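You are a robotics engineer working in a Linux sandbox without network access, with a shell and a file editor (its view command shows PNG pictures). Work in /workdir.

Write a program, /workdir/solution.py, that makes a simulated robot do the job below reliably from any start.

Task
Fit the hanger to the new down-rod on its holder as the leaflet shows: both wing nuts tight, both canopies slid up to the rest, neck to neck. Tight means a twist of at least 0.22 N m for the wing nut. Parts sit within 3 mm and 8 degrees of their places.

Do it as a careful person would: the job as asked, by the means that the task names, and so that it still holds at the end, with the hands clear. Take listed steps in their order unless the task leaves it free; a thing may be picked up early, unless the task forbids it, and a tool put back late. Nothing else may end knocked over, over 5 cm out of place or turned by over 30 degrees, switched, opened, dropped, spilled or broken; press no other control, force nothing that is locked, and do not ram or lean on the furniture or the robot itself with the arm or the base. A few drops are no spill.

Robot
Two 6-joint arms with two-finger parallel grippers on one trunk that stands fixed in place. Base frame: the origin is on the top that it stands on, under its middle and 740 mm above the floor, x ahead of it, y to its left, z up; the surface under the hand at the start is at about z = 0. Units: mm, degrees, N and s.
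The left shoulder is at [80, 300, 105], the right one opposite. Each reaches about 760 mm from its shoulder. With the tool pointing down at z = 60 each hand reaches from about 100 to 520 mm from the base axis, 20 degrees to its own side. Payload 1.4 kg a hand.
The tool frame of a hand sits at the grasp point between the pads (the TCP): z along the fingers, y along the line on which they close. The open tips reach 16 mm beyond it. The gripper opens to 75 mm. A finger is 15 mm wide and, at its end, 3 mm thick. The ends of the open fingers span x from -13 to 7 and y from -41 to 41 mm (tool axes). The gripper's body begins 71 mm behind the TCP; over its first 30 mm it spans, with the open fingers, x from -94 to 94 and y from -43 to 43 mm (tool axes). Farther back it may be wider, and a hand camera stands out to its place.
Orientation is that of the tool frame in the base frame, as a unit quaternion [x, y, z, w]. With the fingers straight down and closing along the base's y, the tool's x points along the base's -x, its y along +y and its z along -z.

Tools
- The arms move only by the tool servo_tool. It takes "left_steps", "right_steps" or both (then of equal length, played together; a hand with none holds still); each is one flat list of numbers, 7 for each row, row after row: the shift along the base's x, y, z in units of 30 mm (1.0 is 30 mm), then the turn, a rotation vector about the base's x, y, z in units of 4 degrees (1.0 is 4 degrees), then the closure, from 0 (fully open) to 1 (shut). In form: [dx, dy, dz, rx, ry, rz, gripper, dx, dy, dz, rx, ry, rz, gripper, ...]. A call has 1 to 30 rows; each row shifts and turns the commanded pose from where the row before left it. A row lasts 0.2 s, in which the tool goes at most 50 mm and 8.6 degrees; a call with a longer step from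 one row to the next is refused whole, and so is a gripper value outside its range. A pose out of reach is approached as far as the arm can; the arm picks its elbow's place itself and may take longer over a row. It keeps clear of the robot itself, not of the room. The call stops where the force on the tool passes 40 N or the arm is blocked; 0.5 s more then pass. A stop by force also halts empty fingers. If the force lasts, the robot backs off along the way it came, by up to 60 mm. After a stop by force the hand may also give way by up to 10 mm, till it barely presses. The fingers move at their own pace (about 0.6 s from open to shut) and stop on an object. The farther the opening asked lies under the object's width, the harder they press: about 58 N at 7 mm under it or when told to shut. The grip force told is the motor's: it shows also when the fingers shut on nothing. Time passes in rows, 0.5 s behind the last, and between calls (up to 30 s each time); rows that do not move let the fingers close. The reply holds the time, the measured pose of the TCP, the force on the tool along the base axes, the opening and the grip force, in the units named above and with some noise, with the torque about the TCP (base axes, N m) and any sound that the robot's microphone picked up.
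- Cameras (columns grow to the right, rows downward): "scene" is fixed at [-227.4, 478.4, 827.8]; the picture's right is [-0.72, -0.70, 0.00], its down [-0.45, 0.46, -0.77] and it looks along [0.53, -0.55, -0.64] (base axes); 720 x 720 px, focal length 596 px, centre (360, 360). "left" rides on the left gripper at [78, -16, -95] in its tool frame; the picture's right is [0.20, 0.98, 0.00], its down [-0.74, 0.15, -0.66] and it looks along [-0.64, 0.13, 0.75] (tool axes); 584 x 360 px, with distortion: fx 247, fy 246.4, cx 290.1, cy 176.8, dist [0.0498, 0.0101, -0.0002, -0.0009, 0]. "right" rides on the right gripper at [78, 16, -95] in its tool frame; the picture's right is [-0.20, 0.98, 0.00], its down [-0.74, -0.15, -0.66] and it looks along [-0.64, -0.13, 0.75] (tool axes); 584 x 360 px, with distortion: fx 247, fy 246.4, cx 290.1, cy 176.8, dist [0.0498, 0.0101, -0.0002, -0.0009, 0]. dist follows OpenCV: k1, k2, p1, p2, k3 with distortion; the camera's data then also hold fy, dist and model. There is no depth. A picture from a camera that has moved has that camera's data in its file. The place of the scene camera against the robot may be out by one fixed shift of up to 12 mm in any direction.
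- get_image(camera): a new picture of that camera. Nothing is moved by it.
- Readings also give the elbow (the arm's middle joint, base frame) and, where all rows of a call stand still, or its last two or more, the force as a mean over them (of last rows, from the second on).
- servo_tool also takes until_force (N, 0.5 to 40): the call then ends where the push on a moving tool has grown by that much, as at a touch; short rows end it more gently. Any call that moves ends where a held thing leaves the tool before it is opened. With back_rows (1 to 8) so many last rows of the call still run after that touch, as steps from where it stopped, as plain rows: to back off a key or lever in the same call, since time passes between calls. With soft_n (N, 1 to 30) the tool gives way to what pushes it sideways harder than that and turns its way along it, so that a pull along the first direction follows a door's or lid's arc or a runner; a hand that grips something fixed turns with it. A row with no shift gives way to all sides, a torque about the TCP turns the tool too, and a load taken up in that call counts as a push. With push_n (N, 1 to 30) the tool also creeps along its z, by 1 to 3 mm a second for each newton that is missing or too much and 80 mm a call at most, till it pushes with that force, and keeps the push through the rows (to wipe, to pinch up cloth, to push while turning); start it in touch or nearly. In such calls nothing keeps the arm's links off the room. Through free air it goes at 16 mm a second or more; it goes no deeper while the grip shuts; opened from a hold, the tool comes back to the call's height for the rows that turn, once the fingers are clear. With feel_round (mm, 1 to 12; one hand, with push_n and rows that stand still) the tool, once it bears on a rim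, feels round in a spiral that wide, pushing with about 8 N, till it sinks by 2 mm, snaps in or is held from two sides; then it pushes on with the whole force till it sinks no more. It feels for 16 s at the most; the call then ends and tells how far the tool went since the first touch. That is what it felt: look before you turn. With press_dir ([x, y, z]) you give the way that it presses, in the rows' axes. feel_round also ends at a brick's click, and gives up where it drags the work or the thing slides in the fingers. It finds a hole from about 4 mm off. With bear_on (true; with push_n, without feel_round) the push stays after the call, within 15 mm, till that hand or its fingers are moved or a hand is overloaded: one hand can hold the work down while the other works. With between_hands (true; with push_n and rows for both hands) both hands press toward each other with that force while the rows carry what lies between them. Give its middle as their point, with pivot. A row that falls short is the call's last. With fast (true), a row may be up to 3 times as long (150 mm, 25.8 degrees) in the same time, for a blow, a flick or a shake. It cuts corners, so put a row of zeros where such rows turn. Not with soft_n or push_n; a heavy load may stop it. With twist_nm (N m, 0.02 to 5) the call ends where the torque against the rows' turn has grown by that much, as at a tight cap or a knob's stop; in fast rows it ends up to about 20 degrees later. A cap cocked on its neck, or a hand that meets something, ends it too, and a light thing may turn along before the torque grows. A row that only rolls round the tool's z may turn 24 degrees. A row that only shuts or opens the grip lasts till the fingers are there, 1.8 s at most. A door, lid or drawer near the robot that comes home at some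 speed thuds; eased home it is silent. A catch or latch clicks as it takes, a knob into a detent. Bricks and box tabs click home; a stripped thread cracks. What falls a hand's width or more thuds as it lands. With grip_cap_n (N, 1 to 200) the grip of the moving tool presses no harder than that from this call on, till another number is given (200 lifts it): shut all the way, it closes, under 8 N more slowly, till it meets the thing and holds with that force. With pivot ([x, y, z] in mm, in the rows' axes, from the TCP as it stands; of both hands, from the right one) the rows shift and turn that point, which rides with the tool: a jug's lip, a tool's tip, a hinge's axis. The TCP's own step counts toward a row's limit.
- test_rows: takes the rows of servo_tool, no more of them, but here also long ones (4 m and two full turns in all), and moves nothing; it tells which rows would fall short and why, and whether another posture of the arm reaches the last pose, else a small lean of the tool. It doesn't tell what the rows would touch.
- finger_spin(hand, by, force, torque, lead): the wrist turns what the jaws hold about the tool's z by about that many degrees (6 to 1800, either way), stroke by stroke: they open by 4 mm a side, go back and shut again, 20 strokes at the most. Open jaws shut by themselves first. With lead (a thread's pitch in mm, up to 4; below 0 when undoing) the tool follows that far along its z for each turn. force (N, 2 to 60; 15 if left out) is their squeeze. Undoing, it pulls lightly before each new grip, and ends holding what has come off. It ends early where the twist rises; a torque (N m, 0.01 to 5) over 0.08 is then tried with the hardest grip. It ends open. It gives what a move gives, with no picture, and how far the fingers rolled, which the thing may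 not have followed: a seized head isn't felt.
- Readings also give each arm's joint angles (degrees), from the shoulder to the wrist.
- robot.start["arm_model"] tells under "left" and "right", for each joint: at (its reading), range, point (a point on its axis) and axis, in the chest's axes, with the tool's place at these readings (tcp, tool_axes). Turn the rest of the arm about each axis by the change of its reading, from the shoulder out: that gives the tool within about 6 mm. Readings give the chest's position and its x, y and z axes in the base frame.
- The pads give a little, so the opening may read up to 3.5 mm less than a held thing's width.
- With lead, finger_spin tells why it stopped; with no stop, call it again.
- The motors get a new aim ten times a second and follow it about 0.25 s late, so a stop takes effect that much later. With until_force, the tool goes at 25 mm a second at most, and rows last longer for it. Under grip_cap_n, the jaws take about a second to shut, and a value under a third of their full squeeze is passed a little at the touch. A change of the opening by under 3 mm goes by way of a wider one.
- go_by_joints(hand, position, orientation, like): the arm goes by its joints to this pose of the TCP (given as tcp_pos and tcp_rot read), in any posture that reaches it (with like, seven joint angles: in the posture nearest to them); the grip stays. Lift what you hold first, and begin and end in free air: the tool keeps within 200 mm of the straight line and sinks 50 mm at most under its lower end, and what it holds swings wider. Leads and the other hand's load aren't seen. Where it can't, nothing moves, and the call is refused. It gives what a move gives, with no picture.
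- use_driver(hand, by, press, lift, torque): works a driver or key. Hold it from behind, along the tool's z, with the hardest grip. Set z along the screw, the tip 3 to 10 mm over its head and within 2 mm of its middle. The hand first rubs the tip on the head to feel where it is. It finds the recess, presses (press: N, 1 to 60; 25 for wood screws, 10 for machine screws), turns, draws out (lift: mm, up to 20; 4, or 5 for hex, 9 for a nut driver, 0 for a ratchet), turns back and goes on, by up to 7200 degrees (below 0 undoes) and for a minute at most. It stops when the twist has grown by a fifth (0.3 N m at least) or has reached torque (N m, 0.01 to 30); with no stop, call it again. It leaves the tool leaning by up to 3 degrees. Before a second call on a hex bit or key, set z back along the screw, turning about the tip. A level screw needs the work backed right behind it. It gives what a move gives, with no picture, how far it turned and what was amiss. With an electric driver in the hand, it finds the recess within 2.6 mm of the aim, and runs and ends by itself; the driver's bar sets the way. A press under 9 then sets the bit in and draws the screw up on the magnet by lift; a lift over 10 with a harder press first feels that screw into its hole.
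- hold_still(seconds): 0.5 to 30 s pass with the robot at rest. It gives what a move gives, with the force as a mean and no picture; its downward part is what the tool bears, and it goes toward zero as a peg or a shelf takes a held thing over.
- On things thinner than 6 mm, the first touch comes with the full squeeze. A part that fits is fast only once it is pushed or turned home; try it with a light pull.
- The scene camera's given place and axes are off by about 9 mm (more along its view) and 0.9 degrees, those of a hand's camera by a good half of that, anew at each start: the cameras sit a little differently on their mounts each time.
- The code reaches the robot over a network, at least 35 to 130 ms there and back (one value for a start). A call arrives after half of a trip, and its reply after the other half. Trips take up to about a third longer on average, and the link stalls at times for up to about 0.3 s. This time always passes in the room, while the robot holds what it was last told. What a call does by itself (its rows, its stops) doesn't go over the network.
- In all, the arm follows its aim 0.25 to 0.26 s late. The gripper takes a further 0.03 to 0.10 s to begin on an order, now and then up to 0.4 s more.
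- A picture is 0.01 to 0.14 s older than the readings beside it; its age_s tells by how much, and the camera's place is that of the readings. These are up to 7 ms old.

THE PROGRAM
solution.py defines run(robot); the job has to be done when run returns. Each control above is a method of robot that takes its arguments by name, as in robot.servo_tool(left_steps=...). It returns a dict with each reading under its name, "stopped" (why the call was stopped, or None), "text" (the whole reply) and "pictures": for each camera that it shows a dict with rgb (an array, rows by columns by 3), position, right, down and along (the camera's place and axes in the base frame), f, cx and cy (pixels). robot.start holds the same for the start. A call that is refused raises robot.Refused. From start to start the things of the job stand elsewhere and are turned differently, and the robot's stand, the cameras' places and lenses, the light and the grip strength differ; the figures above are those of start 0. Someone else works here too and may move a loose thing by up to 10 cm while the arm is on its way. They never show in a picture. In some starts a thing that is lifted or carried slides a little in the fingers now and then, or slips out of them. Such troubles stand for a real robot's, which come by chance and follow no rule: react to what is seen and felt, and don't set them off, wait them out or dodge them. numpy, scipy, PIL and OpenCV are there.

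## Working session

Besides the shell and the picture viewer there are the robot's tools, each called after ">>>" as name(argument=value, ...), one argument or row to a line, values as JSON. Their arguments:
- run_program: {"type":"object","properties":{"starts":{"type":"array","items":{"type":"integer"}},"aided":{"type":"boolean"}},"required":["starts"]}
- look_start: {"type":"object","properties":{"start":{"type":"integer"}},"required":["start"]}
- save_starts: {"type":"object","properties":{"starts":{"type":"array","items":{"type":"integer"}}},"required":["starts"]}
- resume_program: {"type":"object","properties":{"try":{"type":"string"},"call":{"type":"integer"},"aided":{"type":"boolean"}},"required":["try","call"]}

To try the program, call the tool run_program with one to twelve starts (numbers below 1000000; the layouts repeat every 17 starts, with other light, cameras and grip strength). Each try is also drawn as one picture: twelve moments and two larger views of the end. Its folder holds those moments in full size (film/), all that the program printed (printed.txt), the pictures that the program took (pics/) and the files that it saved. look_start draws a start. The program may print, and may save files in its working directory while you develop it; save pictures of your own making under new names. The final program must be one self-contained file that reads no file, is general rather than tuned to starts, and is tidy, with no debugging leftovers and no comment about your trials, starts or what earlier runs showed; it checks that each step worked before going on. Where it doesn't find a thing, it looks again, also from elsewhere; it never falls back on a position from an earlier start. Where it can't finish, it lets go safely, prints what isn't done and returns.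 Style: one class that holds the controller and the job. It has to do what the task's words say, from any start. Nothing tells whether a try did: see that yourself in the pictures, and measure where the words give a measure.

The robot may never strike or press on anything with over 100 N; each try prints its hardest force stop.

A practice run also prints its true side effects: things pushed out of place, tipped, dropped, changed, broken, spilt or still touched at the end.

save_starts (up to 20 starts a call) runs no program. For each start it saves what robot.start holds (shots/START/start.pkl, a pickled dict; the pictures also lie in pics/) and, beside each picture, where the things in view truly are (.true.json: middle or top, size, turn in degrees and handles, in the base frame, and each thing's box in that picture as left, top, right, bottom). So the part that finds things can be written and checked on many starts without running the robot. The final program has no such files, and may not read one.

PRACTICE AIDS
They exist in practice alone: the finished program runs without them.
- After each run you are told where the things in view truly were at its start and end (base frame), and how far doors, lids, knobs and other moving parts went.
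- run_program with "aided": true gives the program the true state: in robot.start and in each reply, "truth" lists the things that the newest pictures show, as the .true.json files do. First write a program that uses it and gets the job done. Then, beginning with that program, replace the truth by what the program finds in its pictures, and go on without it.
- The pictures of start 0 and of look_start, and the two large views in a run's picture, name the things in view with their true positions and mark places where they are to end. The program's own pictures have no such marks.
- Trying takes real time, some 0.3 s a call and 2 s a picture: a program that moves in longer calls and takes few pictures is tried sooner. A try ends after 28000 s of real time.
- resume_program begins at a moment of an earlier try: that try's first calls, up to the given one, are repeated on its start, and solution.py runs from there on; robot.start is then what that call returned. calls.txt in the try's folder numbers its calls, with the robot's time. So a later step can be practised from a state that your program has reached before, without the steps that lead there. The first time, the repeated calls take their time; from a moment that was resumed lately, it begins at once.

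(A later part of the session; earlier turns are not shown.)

```bash
cd /workdir; sed -n 480,900p src/e_job.py
```

```text
                    plans.append(Record(arm=arm, thing=thing, target=None, cost=cost + costs.min(), opening=opening,
                                        way=way, hold=inverse(thing.frame) @ tools[costs.argmin()]))
        return cheapest(plan for plan in plans if np.isfinite(plan.cost))

    def best_plan(self, thing, grasps, targets, solids):
        """The best plan of both arms; the later targets are second choices."""
        best = None
        for rank, target in enumerate(targets):
            for hand, arm in self.arms.items():
                if len(grasps[hand].holds) and (best is None or best.cost > 1.5 * rank):
                    plan = self.plan(arm, thing, grasps[hand], target, solids[hand])
                    if plan and (best is None or plan.cost + 1.5 * rank < best.cost):
                        best, plan.cost = plan, plan.cost + 1.5 * rank
        return best

    def free_spots(self, thing):
        """Places on the mat with room around them, the roomiest and handiest first."""
        spots = lattice(np.arange(-300, -40, 20), np.arange(-620, 380, 20), [20])
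        solids = np.r_[self.obstacles(self.arms["left"], [thing], planning=True), WORKROOM]
        room = distances(solids, spots * [1, 1, 0.2]).min(0) - min(thing.kind.radius, 60)
        reach = np.min([np.abs(np.linalg.norm(spots - self.root(arm)[:3, 3], axis=1) - 370)
                        for arm in self.arms.values()], 0)
        merit = np.minimum(room, 60) - reach / 5 - np.linalg.norm(spots - thing.frame[:3, 3], axis=1) / 20
        chosen = []
        for spot in spots[np.argsort(-merit)][:(room > 12).sum()]:
            if room[(spots == spot).all(1)][0] > 12 and all(np.linalg.norm(spot - other) > 70 for other in chosen):
                chosen.append(spot)
        return np.array(chosen) * [1, 1, 0]

    def staging_plan(self, thing, grasps, targets, solids, limit):
        """A plan to lay the thing down where it can be taken anew for the targets, at a cost under the limit."""
        kind, best, found = thing.kind, None, 0
        rest = kind.rests[kind is CANOPY]
        for spot in self.free_spots(thing)[:6]:
            for yaw in range(0, 1 if kind.turns > 2 and kind is not CANOPY else 360, 30):
                frame = pose(spot, turn(Z, yaw)) @ rest
                if distances(solids["left"], apply(frame, kind.corners[::5])).min() < 8:
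                    continue
                anew = {hand: self.holds_for(arm, thing, frame, solids[hand]) for hand, arm in self.arms.items()}
                second = self.best_plan(thing, anew, targets, solids)
                if second and second.cost < limit:
                    first = self.best_plan(thing, grasps, [on_mat([frame])], solids)
                    if first and max(first.cost, second.cost) < limit:
                        found += 1
                        first.cost += second.cost
                        best = first if best is None or first.cost < best.cost else best
            if found > 2 or best and best.cost < 6:
                break
        return best

    def rescue_plan(self, thing, grasps, solids):
        """A plan to bring the thing to a roomy spot, turned towards lying flat as far as the hand can."""
        kind, axes, best = thing.kind, thing.frame[:3, :3], None
        up = np.sign(axes[2, 2]) * Z if kind.flips else Z
        righting = turn_of(turn_onto(axes[:, 2], up)) * all(kind is not other for other in (CANOPY, ROD, BOLT))
        spots = self.free_spots(thing)[:3]
        for left in np.arange(0, np.linalg.norm(righting) + 5, 10) if len(spots) else ():
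            leaning = turn(righting, 1 - left / max(np.linalg.norm(righting), 1)) @ axes
            rest = pose((0, 0, 1.5 - (kind.corners @ leaning[2]).min()), leaning)
            frames = [pose(spot, turn(Z, yaw)) @ rest for spot in spots for yaw in range(0, 360, 20)]
            plan = self.best_plan(thing, grasps, [on_mat(frames, False)], solids)
            if plan and (best is None or plan.cost + left / 5 < best.cost):
                best, plan.cost, plan.awkward = plan, plan.cost + left / 5, True
        return best

    def options(self, things):
        for thing in things:
            solids = {hand: self.obstacles(arm, [thing], planning=True) for hand, arm in self.arms.items()}
            yield thing, {hand: self.holds_for(arm, thing, thing.frame, solids[hand]) for hand, arm in self.arms.items()}, solids

    def choose(self, things, targets, straight=True):
        """Which of the things to take and how: straight to a target if that is easy, else to a better place."""
        options = list(self.options(things))
        plans = [self.best_plan(thing, grasps, targets, solids) for thing, grasps, solids in options if straight]
        direct = cheapest(plans)
        if direct and (direct.cost < 7 or direct.thing.moves):
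            return direct
        options.sort(key=lambda option: min(np.min(own.costs, initial=99) for own in option[1].values()))
        for thing, grasps, solids in options:
            if any(len(own.holds) for own in grasps.values()):
                staging = self.staging_plan(thing, grasps, targets, solids, direct.cost - 1 if direct else np.inf)
                if staging:
                    return staging
        return direct or next(filter(None, self.last_resorts(options)), None)

    def last_resorts(self, options):
        """Plans for things that no plain grasp reaches, from the surest on."""
        for wider, spare in ((0, 4), (10, 4), (0, -1), (10, -1)):
            for thing, _, solids in options:
                grasps = {hand: self.awkward_holds_for(arm, thing, solids[hand], wider, spare) for hand, arm in self.arms.items()}
                yield any(len(own.holds) for own in grasps.values()) and self.rescue_plan(thing, grasps, solids)
                if wider and spare > 0:
                    yield self.shove_plan(thing, solids)

    def move(self, plan):
        """Carry out a plan that only takes a part to a better place."""
        if plan.target is None:
            self.shove(plan)
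        elif self.pick_up(plan):
            self.put_down(plan)

    def shove(self, plan):
        arm, thing = plan.arm, plan.thing
        self.say("PLAN shove", thing.kind.name, arm.name, plan.cost, plan.way)  #dev
        self.park(self.other(arm))
        arm.closure = 1 - plan.opening / OPEN
        self.travel(arm, shifted(thing.frame @ plan.hold, 35 * Z))
        height = (thing.frame @ plan.hold)[2, 3]
        for above in (12, 0):
            if not self.refine(arm, thing, self.look(arm)):
                self.misses.append((thing.kind, thing.frame[:3, 3]))
                raise Missing(thing)
            tool = thing.frame @ plan.hold
            tool[2, 3] = height
            self.hover(arm, shifted(tool, above * Z), speed=4)
        for shift in (SHOVE * plan.way, (SHOVE - 6) * plan.way, (SHOVE - 6) * plan.way + 40 * Z):
            self.glide(arm, shifted(tool, shift), speed=3 + shift[2] / 8, still=1)
        thing.frame = shifted(thing.frame, SHOVE * plan.way)
        self.lose(thing)

    def is_in_the_way(self, thing, kind):
        """Whether a loose part must be moved before a part of this kind is fitted: for room, or to stay within reach."""
        place = thing.frame[None, :3, 3]
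        if thing.kind is CANOPY and (kind is ROD or kind is CANOPY and not self.fitted[-2]):
            return distances(ROD_ROOM, place).min() < 42
        rod = moved(ROD.solids, STEPS[4].targets[0].frames[0])
        return kind is ROD and thing.kind is not ROD and distances(rod, place).min() < 90 and not any(
            (self.holds_for(arm, thing, thing.frame, np.r_[self.obstacles(arm, [thing], planning=True), rod]).costs < 6).any()
            for arm in self.arms.values())

    # ---- looking over the bench ----

    def find_stand(self):
        """Where the robot stands at the bench, roughly, from the scene camera."""
        picture = self.robot.get_image(camera="scene")["pictures"]["scene"]
        found = find_bench(Record(rgb=picture["rgb"], lens=lens_of(picture), camera=camera_of(picture), hidden=None,
                                  fields={}))
        stand = inverse(found.frame)
        self.errors[:3] = *stand[:2, 3], heading(stand[:3, 0])
        return found.share

    def sights(self, arm, view, cameras, spots):
        """How well cameras with this view's lens and fingers would see each spot, from 0 to 1."""
        local = (spots - cameras[:, None, :3, 3]) @ cameras[:, :3, :3]
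        pixels, ranges = to_pixels(view.lens, local), np.linalg.norm(local, axis=2)
        seen = (local[..., 2] > 20) & in_frame(view.lens, pixels, 15)
        seen &= sample(cv2.dilate(view.hidden, np.ones((21, 21))), pixels, cv2.INTER_NEAREST) == 0
        solids = np.r_[BENCH_SOLIDS, moved(ROBOT_SOLIDS, self.stand())]
        some = seen.any(0)
        seen[:, some] &= ~screened(solids[solids[:, 2] > 19], cameras[:, :3, 3], spots[some])
        steep = (cameras[:, 2:3, 3] - spots[:, 2]) / ranges
        return seen * np.clip((420 - ranges) / 100, 0, 1) * np.clip((steep - 0.4) / 0.2, 0, 1)

    def best_lookout(self, arm, view, spots, needs, unlike=()):
        """The tool pose that shows most of what is still needed of the spots, and how much that is."""
        batches = list(self.lookouts(arm, spots[needs > 0], 200, 310, unlike, steep=40))
        if not batches:
            return None, 0
        tools = np.concatenate(batches)[:250]
        gains = np.minimum(self.sights(arm, view, tools @ arm.mount, spots[needs > 0]), needs[needs > 0]).sum(1)
        merits = gains / (4 + self.effort(arm, joints_for(self.root(arm), tools)))
        for direction in unlike:
            merits *= np.clip(np.linalg.norm((tools @ arm.mount)[:, :3, 2] - direction, axis=1) / 0.6, 0.05, 1)
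        return tools[merits.argmax()], gains[merits.argmax()]

    def look_from(self, arm, tool):
        """Go to a tool pose and look; the view also tells what is known to stand in it, apart from the wood."""
        self.travel(arm, tool)
        view = self.look(arm)
        links = [arm_solids(link_frames(self.root(own), self.posture(own))) for own in (arm, self.other(arm))]
        solids = np.concatenate([ROOM_SOLIDS, moved(ROBOT_SOLIDS, self.stand()), links[0][:2], links[1]])
        view.screens = joined(solid_mesh(solids), *[placed(thing.kind.mesh, thing.frame) for thing in self.fitted if thing])
        view.screens.materials[:] = OTHER
        return view

    def try_look(self, arm, tool):
        """The view from a tool pose in a list, which is empty where the arm does not get there."""
        try:
            return [self.look_from(arm, tool)]
        except Trouble as trouble:
            self.say("no look", trouble)  #dev
            self.setbacks += 1
            if self.setbacks > 30:
                raise
            return []

    def anchor(self, arm):
        """Learn the arm's errors from views of the wooden fixtures from several sides."""
        edges = BENCH_MESH.edges[BENCH_MESH.edges[..., 2].min(1) > 1]
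        lengths = np.linalg.norm(edges[:, 1] - edges[:, 0], axis=1)
        edges = edges[self.chance.choice(len(edges), 300, p=lengths / lengths.sum())]
        marks = edges[:, 0] + self.chance.uniform(size=(300, 1)) * (edges[:, 1] - edges[:, 0]) + Z
        self.set_jaws(arm, 0)
        view, views, tried = self.picture(arm), [], []
        for _ in range(10):
            tool, _ = self.best_lookout(arm, view, marks, np.ones(len(marks)), tried)
            for view in [] if tool is None else self.try_look(arm, tool):
                tried.append(view.camera[:3, 2])
                views += [view] * view.anchored
            if len(views) == 3:
                return views
        raise Trouble("the holder is not seen")

    def survey(self, spots, views=(), times=2.0):
        """Take pictures till each spot has been seen so many times, as far as the arms can."""
        views, needs = list(views), np.full(len(spots), times)
        for view in views:
            needs -= self.sights(view.arm, view, view.camera[None], spots)[0]
        reaches = {hand: np.linalg.norm(spots - self.root(arm)[:3, 3], axis=1) for hand, arm in self.arms.items()}
        for arm in self.arms.values():
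            own = (reaches[arm.name] < 700) & (reaches[arm.name] <= reaches[self.other(arm).name])
            view = None
            while (own * needs).max() > 0.3 and len(views) < 40:
                if view is None:
                    self.park(self.other(arm))
                    self.set_jaws(arm, 0)
                    view = self.picture(arm)
                tool, gain = self.best_lookout(arm, view, spots, own * needs)
                if gain < min(7, len(spots) / 20):
                    break
                for view in self.try_look(arm, tool):
                    views.append(view)
                    needs -= self.sights(arm, view, view.camera[None], spots)[0]
        return views

    def views_of(self, point, near=140, far=260, slant=0):
        """One picture of a point after another, each from a new side, by the nearer arm as long as it can."""
        sides = []
        for arm in sorted(self.arms.values(), key=lambda arm: np.linalg.norm(self.root(arm)[:3, 3] - point)):
            self.park(self.other(arm))
            for _ in range(4):
                tools = next(self.lookouts(arm, point, near, far, sides, slant=slant), None)
                if tools is None:
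                    break
                arm.closure = 1.0
                sides.append(unit(point - (tools[0] @ arm.mount)[:3, 3]))
                yield from self.try_look(arm, tools[0])

    def close_views(self, point):
        return list(islice(self.views_of(point), 2))

    def washer_is_on(self, goal):
        """A washer hardly shows on the strap from above, so look for its rim from the side."""
        for view in islice(self.views_of(goal[:3, 3], 130, 200, slant=52), 3):
            contrast = rim_contrast(view, goal[:3, 3], WASHER.radius)
            self.say("washer rim", contrast, angle_between(goal[:3, 3] - view.camera[:3, 3], -Z))  #dev
            if contrast > 0.07:
                return True
        return False

    def lacking(self, kind):
        return sum(step.kind is kind for step in STEPS) - sum(thing.kind is kind for thing in self.things)

    def add_part(self, stock, kind, found, views):
        """Enter a part that was found, unless a known one lies there or it has been sought there in vain before."""
        place = found.frame[:3, 3]
        taken = any(distances(moved(thing.kind.solids, thing.frame), place[None]).min() < 3 * (thing.kind is kind) - 1
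                    or thing.kind is kind and np.linalg.norm(thing.frame[:3, 3] - place) < 8 for thing in self.things)
        if taken or sum(missed is kind and np.linalg.norm(at - place) < 8 for missed, at in self.misses) > 1:
            return
        if kind is BOLT:
            found.frame = find_flats(views_on(views, kind, found.frame, self.scenery()), found.frame, self.scenery(), 1)
        spread = spread_of(2, 2, 2, 4, 4, 4) if found.leaning else spread_of(2, 2, 0.6, 0.6, 0.6, 4)
        spread[3:] *= min(1, 30 / kind.radius)
        if kind is ROD:
            spread = widened(spread, seen_from(found.frame, spread_of(0, 0, 0, 4, 0, 0)))
        self.things.append(thing_of(kind, found.frame, spread))
        cross_out(stock, self.things[-1])
        self.say("found", kind.name, found.frame[:3, 3], found.share, found.leaning)  #dev

    def take_stock(self, views, spots):
        """Add the lacking parts that the views show among the spots; doubtful ones are looked at more closely."""
        stock = colour_map(views, spots)
        for thing in self.things:
            cross_out(stock, thing)
        for kind in filter(self.lacking, KINDS):
            doubtful = []
            for view in views:
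                view.fields.clear()
            for proposal in islice(proposals(stock, kind), self.lacking(kind) + 4):
                found = identify(views, kind, proposal, self.scenery())
                if found and found.share > 0.56 and not found.leaning and kind is not ROD:
                    self.add_part(stock, kind, found, views)
                elif found and found.share > 0.25:
                    doubtful.append((found.share * proposal.score, proposal, found))
                if self.lacking(kind) <= sum(found.share > 0.5 for *_, found in doubtful):
                    break
            for _, proposal, found in sorted(doubtful, key=lambda entry: -entry[0]):
                place = found.frame[:3, 3]
                if self.lacking(kind) and all(np.linalg.norm(place - thing.frame[:3, 3]) > 10 for thing in self.things):
                    self.say("doubtful", kind.name, place, found.share, proposal.score, found.leaning)  #dev
                    if kind is ROD:
                        close = [view for end in (-X, X) for view in self.close_views(apply(found.frame, ROD_HOLE * end))]
                        found = close and find_holes(close, found.frame, self.scenery())
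                    else:
                        close = self.close_views(place)
                        found = identify(close, kind, proposal, self.scenery())
                        if found and found.share < 0.68 * kind.contrast:
                            other = any_way_up(close, kind, place, self.scenery())
                            self.say("any way up", found.share, other.share, found.support, other.support)  #dev
                            found = other if other.share > max(found.share + 0.1, 0.55) else found
                    if found and found.share > 0.4:
                        self.add_part(stock, kind, found, close)

    def find_parts(self, views=()):
        """Search till all parts are known, first around the place where one was lost."""
        solids = np.r_[BENCH_SOLIDS[BENCH_SOLIDS[:, 2] > 25], moved(ROBOT_SOLIDS, self.stand()), UNDER_SHELF]
        spots = SPOTS[distances(solids, SPOTS).min(0) > 8]
        apart = 0 * spots[:, 0] if self.last_seen is None else np.linalg.norm((spots - self.last_seen)[:, :2], axis=1)
        for radius in (2000, 2000) if self.last_seen is None else (125, 260, 2000):
            self.searching = any(map(self.lacking, KINDS))
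            if self.searching:
                self.take_stock(self.survey(spots[apart < radius], views), spots[apart < radius])
                views = ()
        if any(map(self.lacking, KINDS)):
            self.misses = []
        self.searching, self.last_seen = False, None

    # ---- seeing parts closely ----

    def watch(self, thing):
        """Carry this thing's pose along with the arms' errors from now on."""
        self.watched = thing
        self.doubt[WATCHED, :] = self.doubt[:, WATCHED] = 0
        if thing:
            self.doubt[WATCHED, WATCHED] = thing.spread @ thing.spread.T

    def refine(self, arm, thing, view, leeways=(0.0, 2.5), least=0.33):
        """Improve a resting thing's pose from the arm's newest view; False where it is not seen there."""
        if thing is not self.watched:
            self.watch(thing)
        slopes = -self.camera_slopes(arm, thing.frame[:3, 3])
        slopes[:, WATCHED] = np.eye(6)
        around, before, best = self.scenery([thing]), thing.frame, None
        for leeway in leeways:
            doubt = self.doubt.copy()
            doubt[WATCHED, WATCHED] += spread_of(leeway, leeway, 0.3 * leeway, leeway, leeway, 3 * leeway) ** 2
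            spread = root_of(slopes @ doubt @ slopes.T + VIEW_NOISE ** 2)
            found = locate([view], thing.kind, thing.frame, spread, around)
            self.last = found  #dev
            if found.support > 6 and found.share > (best[0].share + 0.15 if best else least * thing.kind.contrast):
                best = found, slopes, spread, doubt
            if found.share > 0.62 * thing.kind.contrast:
                break
        if best:
            self.absorb(*best)
            thing.frame = unspun(thing.kind, thing.frame, before)
            view.camera = self.tool(arm) @ arm.mount
        return best is not None

    def refine_grip(self, arm, view):
        """Measure how the load lies in the fingers, which it may have slid between; False where it is not seen."""
        load, kind = arm.load, arm.load.thing.kind
        fingers = finger_mesh(arm.width)
        around = joined(fingers, box(-900, 900, -900, 900, 300, 301, OTHER))
        close = Record(rgb=view.rgb, lens=view.lens, camera=arm.mount, hidden=None, fields={})
        band = np.zeros(view.rgb.shape[:2], np.uint8)
        band[int(project(close, [[-5, -40, -60], [-5, 40, -60]])[:, 1].min()) - 12:] = 1
        for pixel in outline(close, fingers, np.eye(4), placed(kind.mesh, load.grip), spacing=1).pixels:
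            cv2.circle(band, tuple(pixel.round().astype(int).tolist()), 1, 1, -1)
        close.hidden = band
        found = locate([close], kind, load.taken, about_pinch(load.taken, load.doubt), around)
        moved_on = not np.array_equal(load.doubt, GRIP_DOUBT)
        self.fits = [found]  #dev
        for scale in (1, 2.5):
            if found.share < 0.85 * load.share / scale ** 0.5:
                doubt = widened(load.doubt, scale * SLIDE, WOBBLE * (kind is CANOPY))
                slid = locate([close], kind, load.taken, about_pinch(load.taken, doubt), around)
                self.fits.append(slid)  #dev
                if (slid.support > 1.1 * found.support + 4 and slid.share > max(found.share + 0.1, 0.6 * load.share)
                        and is_pinched(kind, slid.frame, load.width)):
                    found, moved_on = slid, True
        if found.share < 0.25 * kind.contrast:
            return False
        load.grip, load.spread = unspun(kind, found.frame, load.grip), found.spread
        if moved_on and found.share > 0.6 * load.share:
            load.taken, load.doubt = load.grip, GRIP_DOUBT
        load.share = max(found.share, 0.9 * load.share)
        self.carry_along(arm, self.tool(arm))
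        return True

    # ---- picking up and putting in place ----

    def grasp(self, plan):
        """Close in on the plan's part by sight and take hold of it; False where it lies too differently for the plan."""
        arm, thing, kind, opening = plan.arm, plan.thing, plan.thing.kind, plan.opening
        self.park(self.other(arm))
        arm.closure = 1 - opening / OPEN
        self.travel(arm, backed(thing.frame @ plan.hold, 40, plan.lead))
        for distance in (min(kind.radius / 3 + 7, 18), 0):
            view = self.look(arm)
            if not self.refine(arm, thing, view):
                self.misses.append((kind, thing.frame[:3, 3]))
                raise Missing(thing)
            if kind is BOLT:
                thing.frame = find_flats([view], thing.frame, self.scenery([thing]))
            tool = thing.frame @ plan.hold
            if not self.can_reach(arm, tool, opening, thing, 3 + thing.replans):
                thing.replans += 1
                return False
            if distance:
                self.hover(arm, backed(tool, distance, plan.lead))
        self.glide(arm, backed(tool, 3, plan.lead))
        self.glide(arm, shifted(tool, -1.3 * Z * (kind is STRAP or kind is WASHER)), speed=2.5, still=1)
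        self.shut(arm, min(kind.force, 20) if plan.awkward else kind.force)
        if not self.may_hold(arm, plan.width if not plan.awkward else 0) or arm.width > opening - 2:
            raise Missing(thing)
        grip = inverse(self.tool(arm)) @ thing.frame
        grip[1, 3] = inverse(plan.hold)[1, 3]
        self.watch(None)
        wobble = 2 if plan.awkward else kind is CANOPY
        arm.load = Record(thing=thing, grip=grip, taken=grip, spread=GRIP_DOUBT, share=0.9 * kind.contrast,
                          doubt=np.hypot(GRIP_DOUBT, wobble * WOBBLE), width=arm.width)
        arm.trimming = 0.35
        return True

    @staticmethod
    def may_hold(arm, width):
        """Whether the opening allows for a thing of this width; the pads give, so a thin one does not show."""
        return width < 4 or max(width - 7, 0.8) < arm.width < width + 3
```

```bash
cd /workdir; sed -n 900,1378p src/e_job.py
```

```text
    def check_load(self, arm):
        """Look at the load and measure how it lies in the fingers."""
        view = self.look(arm)
        if not (self.may_hold(arm, arm.load.width) and self.refine_grip(arm, view)):
            raise Trouble(f"the {arm.load.thing.kind.name} has slipped")
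        return view

    def let_go(self, arm, frame, spread, opening):
        """Open the fingers on a load that rests at this frame, draw back and look whether it does."""
        thing = arm.load.thing
        self.set_jaws(arm, opening)
        thing.frame, thing.spread, arm.load = frame, spread, None
        self.hover(arm, backed(self.tool(arm), 40), speed=8)
        view = self.look(arm)
        if not self.refine(arm, thing, view):
            raise Missing(thing)
        return view

    def put_down(self, plan):
        arm, thing, goal = plan.arm, plan.thing, plan.goal
        self.travel(arm, shifted(goal, 18 * Z) @ inverse(arm.load.grip))
        self.refine_grip(arm, self.look(arm))
        tool = shifted(goal, -0.7 * Z) @ inverse(arm.load.grip)
        if plan.awkward:
            tool = goal @ plan.hold
            goal = tool @ arm.load.grip
        balls = gripper_balls(arm.name, plan.width + thing.kind.slack)
        tool = shifted(tool, Z * max(0, -1 - (apply(tool, balls[:, :3])[:, 2] - balls[:, 3]).min()))
        self.glide(arm, tool, speed=3, still=2)
        thing.moves += 1
        self.let_go(arm, nearest_rest(thing.kind, goal), spread_of(2, 2, 0.3, 2, 2, 5), arm.width + thing.kind.slack)

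    def measure_carriers(self, arm, view, way):
        """Find how the bolts stand in their pockets or, for what goes along it, how the rod lies."""
        for thing, play in [(self.rod, ROD_PLAY)] if way is Y else [(bolt, BOLT_PLAY) for bolt in self.bolts if bolt]:
            thing.spread = widened(thing.spread * 0.5, play)
            self.watch(thing)
            self.refine(arm, thing, view, leeways=(0.0,), least=0.4)
        self.watch(None)

    def peck(self, plan, attempt, view):
        """Aim the next try a little differently."""
        way, (along, across, twist) = plan.target.way, PECKS[attempt % len(PECKS)]
        sight = unit(np.cross(way, np.cross(plan.target.marks.mean(0) - view.camera[:3, 3], way)))
        plan.aside = along * sight + across * np.cross(way, sight)
        if plan.thing.kind is BOLT:
            before = plan.goal
            plan.goal = turned(before, turn(Z, twist - plan.twist))
            if self.can_seat(plan):
                plan.twist = twist
            else:
                plan.goal = before

    def can_seat(self, plan):
        return self.can_reach(plan.arm, self.tool_for(plan, plan.target.entry), plan.arm.width + 3, plan.thing, 6)

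    def lined_up(self, goal, target, depth):
        """The goal, moved sideways to where the bolts or the rod are at that depth past their ends."""
        if target.way is Y:
            along = self.rod.frame[:3, 0] * np.sign(self.rod.frame[1, 0])
            post = self.rod.frame[:3, 3] + (max(depth, 0) - 150.2) * along
            return shifted(turned(goal, turn_onto(Y, along), target.marks[0]), (post - target.marks[0]) * [1, 0, 1])
        if not target.bolts:
            return goal
        posts = np.array([apply(self.bolts[k].frame, (21 - max(depth, 0)) * Z) for k in target.bolts])
        offsets = (posts - target.marks) * [1, 1, 0]
        yaw = np.degrees((offsets[-1, 0] - offsets[0, 0]) / PITCH)
        return shifted(turned(goal, turn(Z, yaw)), offsets.mean(0))

    def progress(self, plan, depth):
        """How far the load's bores have at least gone onto their places, and how far they are off them sideways."""
        target = plan.target
        offsets = (apply(self.lined_up(plan.goal, target, depth) @ inverse(plan.goal), target.marks)
                   - apply(plan.thing.frame @ inverse(plan.goal), target.marks))
        along = offsets @ target.way
        return target.entry - along.max(), np.linalg.norm(offsets - along[:, None] * target.way, axis=1).max()

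    def tool_for(self, plan, depth):
        """The tool pose that holds the load at this depth on its place."""
        place, target = self.lined_up(plan.goal, plan.target, depth), plan.target
        return shifted(place, (depth - target.entry) * target.way + plan.aside) @ inverse(plan.arm.load.grip)

    def engage(self, plan, pushes, enough, centred, first=0):
        """Start the load onto its place by light tries, till a picture shows it deep enough and centred."""
        arm, thing, target = plan.arm, plan.thing, plan.target
        self.travel(arm, self.tool_for(plan, -target.approach))
        for attempt in range(first, first + len(PECKS)):
            view = self.check_load(arm)
            self.measure_carriers(arm, view, target.way)
            if not self.can_seat(plan):
                raise Trouble(f"the {thing.kind.name} lies badly in the fingers")
            self.peck(plan, attempt, view)
            self.hover(arm, self.tool_for(plan, -4.5))
            self.check_load(arm)
            for push in pushes:
                self.glide(arm, self.tool_for(plan, push), speed=2.0, still=2)
                depth, off = self.progress(plan, push)
                self.say("push", push, "depth", depth, "off", off)  #dev
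                if depth < push - 1.9:
                    break
            else:
                self.check_load(arm)
                depth, off = self.progress(plan, push)
                self.say("try", attempt, "depth", depth, "off", off)  #dev
                if depth > enough and off < centred:
                    return attempt
            self.hover(arm, shifted(self.tool(arm), -(13 + max(depth, 0)) * target.way), speed=4)
            if attempt % 5 == 4 and not self.fitted[2] and any(self.bolts):
                self.check_bolts(arm)
        raise Trouble(f"the {thing.kind.name} does not go onto its place")

    def check_bolts(self, arm):
        """Look from higher up whether the bolts, which nothing holds yet, still stand in their pockets."""
        tool = self.tool(arm)
        self.hover(arm, shifted(tool, 20 * Z))
        view = self.check_load(arm)
        for bolt in filter(None, self.bolts):
            found = locate([view], BOLT, bolt.frame, widened(BOLT_PLAY, 2 * VIEW_NOISE), self.scenery([bolt]))
            if found.total > 15 and found.share < 0.25:
                raise Missing(bolt)
        self.hover(arm, tool)

    def slide_home(self, plan, depth):
        """Carry the load on from this depth in stages, easing back and trying anew where it sticks, and let go of it."""
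        arm, thing, target, way, jams = plan.arm, plan.thing, plan.target, plan.target.way, 0
        end = target.entry + 1 + 0.7 * thing.pushes
        while depth < end:
            depth = min(depth + (8 if way is Y else 5), end)
            self.glide(arm, self.tool_for(plan, depth), speed=2.5, still=1)
            reached, off = self.progress(plan, depth)
            self.say("down", depth, reached, off)  #dev
            if reached < min(depth, target.entry) - 2.8 or off > 3.5 + 2 * (way is Y):
                if reached > target.entry - 5 and way is not Y:
                    break
                jams += 1
                if jams > len(PECKS):
                    raise Trouble(f"the {thing.kind.name} jams")
                depth, plan.aside = min(reached, depth) - 2.5, np.zeros(3)
                self.glide(arm, self.tool_for(plan, depth), still=3)
                self.peck(plan, jams - 1, self.check_load(arm))
                plan.aside *= 0.7
        self.refine_grip(arm, self.look(arm))
        self.say("home", target.entry, *self.progress(plan, depth))  #dev
        home = self.lined_up(plan.goal, target, target.entry)
        if way is Y:
            thing.hanging, home = True, shifted(home, -Z)
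        return self.let_go(arm, home, spread_of(0.6, 0.6, 0.4, 1, 1, 1.5) if way is not Y else spread_of(1, 1.5, 0.6, 4, 1, 2),
                           arm.width + thing.kind.slack)

    def push_canopy(self, thing, target):
        """Take a canopy that hangs on the rod anew and slide it home."""
        left = self.way_left(thing, target)
        start, plans = shifted(target.frames[0], -left * Y), []
        for arm in self.arms.values():
            solids = self.obstacles(arm, [thing], planning=True)
            way = target_of(target.frames, way=Y, approach=left / 2, care=0, any_way_round=False)
            plans.append(self.plan(arm, thing, self.holds_for(arm, thing, start, solids), way, solids))
        plan = cheapest(plans)
        if plan is None:
            raise Trouble("the canopy cannot be reached on the rod")
        plan.target, thing.frame = target, unspun(CANOPY, thing.frame, start)
        self.say("PLAN push", plan.arm.name, plan.cost, plan.width, left)  #dev
        if self.grasp(plan):
            thing.pushes += 1
            self.slide_home(plan, target.entry - left)

    # ---- the wing nuts ----

    def stroke(self, arm, axis, start, angle, **options):
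        """Turn the hand clockwise about the upright axis, from the tool pose start, following the thread."""
        angles = np.linspace(0, angle, int(abs(angle) / 7.8) + 2)[1:]
        tools = [shifted(turned(start, turn(Z, -part), axis), -LEAD * part / 360 * Z) for part in angles]
        return self.follow(arm, joints_for(self.root(arm), np.array(tools)), **options)

    def start_nut(self, plan):
        """Set the nut on its bolt's end and give it a first turn under a light push; undo that if it sits askew."""
        arm, nut, sweep, attempt = plan.arm, plan.thing, plan.target.sweep, -1
        for _ in range(4):
            attempt = self.engage(plan, (3,), 1.3, 1.8, attempt + 1)
            plan.axis = apply(self.bolts[plan.target.bolts[0]].frame, 21 * Z)
            start, plan.hold = self.tool_for(plan, 3), inverse(arm.load.grip)
            self.stroke(arm, plan.axis, start, sweep, still=2, twist_nm=0.3)
            self.check_load(arm)
            offset = apply(nut.frame, -8.7 * Z) - plan.axis
            self.say("started", offset)  #dev
            if offset[2] < -0.8 and np.linalg.norm(offset[:2]) < 2.4:
                plan.last_yaw, plan.frictions = heading(plan.goal[:3, 0]) - sweep, [0.1]
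                arm.load, nut.plan = None, plan
                nut.frame = pose((*plan.axis[:2], min(nut.frame[2, 3], BOLT_TOP + 7.5)), turn(Z, heading(nut.frame[:3, 0])))
                return
            self.stroke(arm, plan.axis, self.tool(arm), -wrap(heading(plan.goal[:3, 0]) - heading(nut.frame[:3, 0])) - 2)
            self.hover(arm, shifted(self.tool(arm), 15 * Z), speed=4)
        raise Trouble("the wing nut does not take its thread")

    def nut_grip(self, plan, angle):
        """The tool pose at the nut's present height, that far before the end of the hand's stroke."""
        return pose((*plan.axis[:2], plan.thing.frame[2, 3]), turn(Z, plan.last_yaw + angle)) @ plan.hold

    def stroke_left(self, plan):
        """How many degrees the hand may still turn the nut before it must take a new grip."""
        return wrap(heading((self.tool(plan.arm) @ inverse(plan.hold))[:3, 0]) - plan.last_yaw - 60) + 60

    def bear_down(self, plan):
        """Use up the stroke in small steps, or stop once two in a row find the nut tight; the twist of the last two."""
        arm, lead, twists = plan.arm, 3.5, [0.0, 0.0]
        while self.stroke_left(plan) > 4 and min(twists[-2:]) < TIGHT and len(twists) < 45:
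            before = self.stroke_left(plan)
            self.stroke(arm, plan.axis, self.nut_grip(plan, before), lead, still=2)
            twists.append(self.reply[arm.name + "_torque"][2] - np.median(plan.frictions))
            gained = before - self.stroke_left(plan)
            self.say("twist", self.stroke_left(plan), twists[-1], arm.width, lead)  #dev
            lead = np.clip(lead + np.clip(0.5 * (3.5 - gained), -2, 1.2) * (twists[-1] < TIGHT), 2, 12)
        return min(twists[-2:])

    def tighten(self, plan, snug=False):
        """Turn the nut by quarter turns, held in turn by its hub and its wings' ends, till the twist is reached."""
        arm, nut, least, unseen = plan.arm, plan.thing, min(plan.target.sweep - 90, 45), 0

        def room():
            return least + (heading(nut.frame[:3, 0]) - plan.last_yaw - least) % 90

        for count in range(70):
            self.set_jaws(arm, 50)
            now = self.stroke_left(plan)
            if self.stroke(arm, plan.axis, self.nut_grip(plan, now), now - room() - 2, still=2):
                self.trim(arm)
            nut.spread = spread_of(0.4, 0.4, 0.4, 1, 1, 8)
            self.watch(nut)
            unseen = 0 if self.refine(arm, nut, self.look(arm), leeways=(0.0, 1.0), least=0.4) else unseen + 1
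            angle, height = room(), nut.frame[2, 3]
            self.say("nut", count, unseen, nut.frame[:3, 3], angle)  #dev
            if abs(angle - self.stroke_left(plan)) > 4:
                self.glide(arm, self.nut_grip(plan, angle))
            self.shut(arm, NUT.force)
            if arm.width < 10 and unseen:
                raise Missing(nut)
            start = shifted(self.nut_grip(plan, angle), -Z * (height > NUT_HEIGHT + 6.5) * min(1 + count / 5, 3))
            if not snug and self.stroke(arm, plan.axis, start, angle, twist_nm=0.22):
                plan.frictions.append(self.reply[arm.name + "_torque"][2])
            twist = self.bear_down(plan)
            angle -= self.stroke_left(plan)
            nut.frame = shifted(turned(nut.frame, turn(Z, -angle)), -LEAD * angle / 360 * Z)
            snug = twist > 0.13
            if twist > TIGHT:
                self.set_jaws(arm, 50)
                self.watch(None)
                self.hover(arm, shifted(self.tool(arm), 35 * Z), speed=8)
                if height > NUT_HEIGHT + 2.5:
                    raise Trouble("the wing nut binds on its thread")
                return
        raise Trouble("the wing nut does not come tight")

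    def retighten(self, nut):
        plan, arm = nut.plan, nut.plan.arm
        self.park(self.other(arm))
        arm.closure = 1 - 50 / OPEN
        self.travel(arm, shifted(self.nut_grip(plan, 60), 35 * Z))
        self.look(arm)
        self.glide(arm, self.nut_grip(plan, 60))
        self.tighten(plan, snug=nut.frame[2, 3] < NUT_HEIGHT + 1)

    def pick_up(self, plan):
        """Grasp the plan's part and lift it, right off the bolts if it is stuck on them; False where a new plan is needed."""
        arm, thing = plan.arm, plan.thing
        self.say("PLAN", thing.kind.name, arm.name, plan.cost, plan.target.entry, plan.awkward, plan.width, plan.lead, plan.goal[:3, 3], plan.target.sweep)  #dev
        if not self.grasp(plan):
            return False
        if plan.awkward:
            self.hover(arm, backed(self.tool(arm), 40, plan.lead), speed=4)
            self.refine_grip(arm, self.look(arm))
        else:
            self.lift_clear(arm, 25)
            self.check_load(arm)
        return True

    def lift_clear(self, arm, least):
        """Raise the load by this much, and above the bolts' ends if it is around or beside them."""
        corners = apply(self.tool(arm) @ arm.load.grip, arm.load.thing.kind.corners)
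        near = np.linalg.norm(corners[:, None, :2] - [[0, 0], [0, -PITCH]], axis=2).min() < 15
        self.hover(arm, shifted(self.tool(arm), max(least, near * (BOLT_TOP + 15 - corners[:, 2].min())) * Z))

    def advance(self, number):
        """Do the next thing that this step of the leaflet needs; the part, once it is fitted."""
        kind, targets = STEPS[number].kind, STEPS[number].targets
        loose = [thing for thing in self.things if not self.is_fitted(thing)]
        own = [thing for thing in loose if thing.kind is kind]
        for thing in own:
            if thing.plan:
                self.retighten(thing)
                return thing
            if thing.hanging:
                if self.way_left(thing, targets[0]) < 1.9 + 0.2 * thing.pushes:
                    return thing
                return self.push_canopy(thing, targets[0])
        in_the_way = next((thing for thing in loose if self.is_in_the_way(thing, kind)), None)
        if in_the_way:
            plan = self.choose([in_the_way], next(step.targets for step in STEPS if step.kind is in_the_way.kind), False)
        else:
            plan = self.choose(own, targets)
        if plan is None:
            raise Trouble(f"no way was found to take the {(in_the_way.kind if in_the_way else kind).name}")
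        if plan.target is None or not plan.target.entry:
            return self.move(plan)
        if not self.pick_up(plan):
            return None
        if kind is NUT:
            self.start_nut(plan)
            self.tighten(plan)
            return plan.thing
        try:
            self.engage(plan, (2.5, 5.5), 3.3, 3.2)
            view = self.slide_home(plan, 5.5)
        except Trouble:
            if plan.arm.load and kind is CANOPY:
                self.glide(plan.arm, self.tool_for(plan, -plan.target.approach), speed=4)
            raise
        if kind is not CANOPY and plan.thing.frame[2, 3] < plan.goal[2, 3] + 2.5:
            self.fitted[number] = plan.thing
            self.measure_carriers(plan.arm, view, -Z)
            if kind is WASHER and not self.washer_is_on(plan.goal):
                raise Missing(plan.thing)
            return plan.thing

    # ---- the job ----

    def lose(self, thing):
        """Forget where a part is."""
        self.watch(None)
        self.things = [other for other in self.things if other is not thing]
        self.fitted = [None if other is thing else other for other in self.fitted]
        self.last_seen, self.searching = thing.frame[:3, 3], True

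    def lay_aside(self, arm):
        """Put the load down wherever there is room for it, lying flat if the hand can."""
        thing = arm.load.thing
        self.lift_clear(arm, 5)
        grasp = Record(holds=inverse(arm.load.grip)[None], widths=np.array([arm.width]), openings=np.zeros(1), leads=Z[None],
                       costs=np.zeros(1))
        solids = self.obstacles(arm)
        frames = [pose(spot, turn(Z, yaw)) @ thing.kind.rests[thing.kind is CANOPY]
                  for spot in self.free_spots(thing)[:3] for yaw in range(0, 360, 30)]
        plans = (self.plan(arm, thing, grasp, on_mat(all_shifted(frames, lift * Z)), solids) for lift in (0, 3, 7))
        grasps = {arm.name: grasp, self.other(arm).name: Record(holds=[])}
        plan = next(filter(None, plans), None) or self.rescue_plan(thing, grasps, {arm.name: solids})
        if plan is None:
            raise Trouble(f"there is no room to put the {thing.kind.name} down")
        self.put_down(plan)

    def free_hand(self, arm):
        """Bring the hand into free air and empty it."""
        if arm.load:
            self.set_jaws(arm, 0)
            view = self.look(arm)
            thin = arm.load.width < 4
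            if self.refine_grip(arm, view) and (thin or arm.width > 0.8) or not thin and arm.width > 1.5:
                arm.load.width = arm.width
                return self.lay_aside(arm)
            self.lose(arm.load.thing)
            arm.load = None
        if clearance(self.root(arm), self.posture(arm), self.balls(arm), self.obstacles(arm))[0] < 12:
            if arm.width > 1:
                self.set_jaws(arm, max(arm.width + 4 * (arm.closure == 1), OPEN * (1 - arm.closure)))
            self.hover(arm, backed(self.tool(arm), 30))

    def look_over_holder(self, number):
        """After a part was lost near the holder: see whether it fell into its place, and whether the bolts still stand."""
        step = STEPS[number]
        goal = step.targets[0].frames[0]
        if step.kind is WASHER:
            if self.lacking(WASHER) and self.washer_is_on(goal):
                self.things.append(thing_of(WASHER, goal, BOLT_PLAY))
                self.fitted[number] = self.things[-1]
            return
        views = self.close_views(goal[:3, 3])
        for bolt in filter(None, self.bolts) if not self.fitted[2] else ():
            found = locate(views, BOLT, bolt.frame, widened(BOLT_PLAY, 2 * VIEW_NOISE), self.scenery([bolt]), 1)
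            if found.total > 15 and found.share < 0.25:
                self.lose(bolt)
        if self.lacking(step.kind) and views and all(self.fitted[:number]):
            frames, spread = [goal], spread_of(0.8, 0.8, 0.6, 0.5, 0.5, 1)
            if step.kind is BOLT:
                frames = [find_flats(views, goal, self.scenery(), 1)]
            if step.kind is CANOPY:
                frames = [shifted(goal, -left * Y - Z) for left in np.arange(0, goal[1, 3] - ROD_END + 20, 16)]
                spread = spread_of(1, 6, 1, 4, 1, 3)
            found = max((locate(views, step.kind, frame, spread, self.scenery(), 1) for frame in frames),
                        key=lambda found: found.share)
            self.say("landed?", found.share, found.total, found.frame[:3, 3])  #dev
            if found.share > 0.5 * step.kind.contrast ** 0.5 and step.kind is not NUT:
                self.things.append(thing_of(step.kind, found.frame, widened(found.spread, 3 * VIEW_NOISE)))
                self.things[-1].hanging = step.kind is CANOPY
                self.fitted[number] = None if step.kind is CANOPY else self.things[-1]

    def inspect(self):
        """Look over the finished work from a distance; a canopy that is not home counts as still to do."""
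        for view in islice(self.views_of(np.array([0, -170, 70.0]), 270, 330), 1):
            for number in (-2, -1):
                canopy = self.fitted[number]
                canopy.spread = widened(canopy.spread, spread_of(0, 1.5, 0, 0, 0, 0))
                if self.refine(view.arm, canopy, view) and self.way_left(canopy, STEPS[number].targets[0]) > 3:
                    self.fitted[number] = None

    @staticmethod
    def way_left(canopy, target):
        return (target.frames[0] - canopy.frame)[1, 3]

    def work(self):
        """Take the leaflet's steps in their order, setting right whatever goes wrong on the way."""
        tries = np.zeros(len(STEPS), int)
        while not all(self.fitted):
            number = [thing is None for thing in self.fitted].index(True)
            tries[number] += 1
            if tries[number] > 14:
                raise Trouble(f"{STEPS[number].name} could not be fitted")
            try:
                self.checkpoint(STEPS[number].name)  #dev
                for arm in self.arms.values():
                    if arm.load or self.upset:
                        self.free_hand(arm)
                self.upset = False
                if self.last_seen is not None and distances(WORKROOM, self.last_seen[None])[0, 0] < 10 < self.last_seen[2] - 25:
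                    self.look_over_holder(number)
                    if self.fitted[number] or not all(self.fitted[:number]):
                        self.find_parts()
                        continue
                self.find_parts()
                thing = self.advance(number)
                if thing and thing.kind is NUT and number == 10:
                    self.retighten(self.fitted[9])
                self.fitted[number] = thing
                if all(self.fitted):
                    self.inspect()
            except Trouble as trouble:
                self.say("TROUBLE", type(trouble).__name__, trouble.args[0].kind.name if isinstance(trouble, Missing) else trouble)  #dev
                self.troubles += 1  #dev
                if self.troubles > self.patience: raise  #dev
                self.upset = True
                if isinstance(trouble, Missing):
                    self.lose(trouble.args[0])

    def get_ready(self):
        """Learn where the robot, its cameras and the parts are."""
        share = self.find_stand()
        self.calibrate()
        if share < 0.55:
            for arm in self.arms.values():
                self.park(arm)
            self.find_stand()
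        views = []
        for arm in list(self.arms.values())[::-1]:
            self.park(self.other(arm))
            views += self.anchor(arm)
        self.find_parts(views)

    def finish(self):
        """Empty the hands, take them clear of the work and tell what is left undone."""
        for arm in self.arms.values():
            with suppress(Trouble):
                self.free_hand(arm)
            with suppress(Trouble):
                if arm.load:
                    self.set_jaws(arm, arm.width + 10)
                    arm.load = None
                    self.free_hand(arm)
            with suppress(Trouble):
                if not all(self.fitted):
                    self.park(arm)
        undone = [step.name for step, thing in zip(STEPS, self.fitted) if thing is None]
        print("Not fitted: " + ", ".join(undone) if undone else "The hanger and both canopies are fitted.")

    def do_job(self):
        try:
            self.get_ready()
            self.work()
        except Trouble as trouble:
            print("Stopped:", trouble)
        finally:
            self.finish()
```

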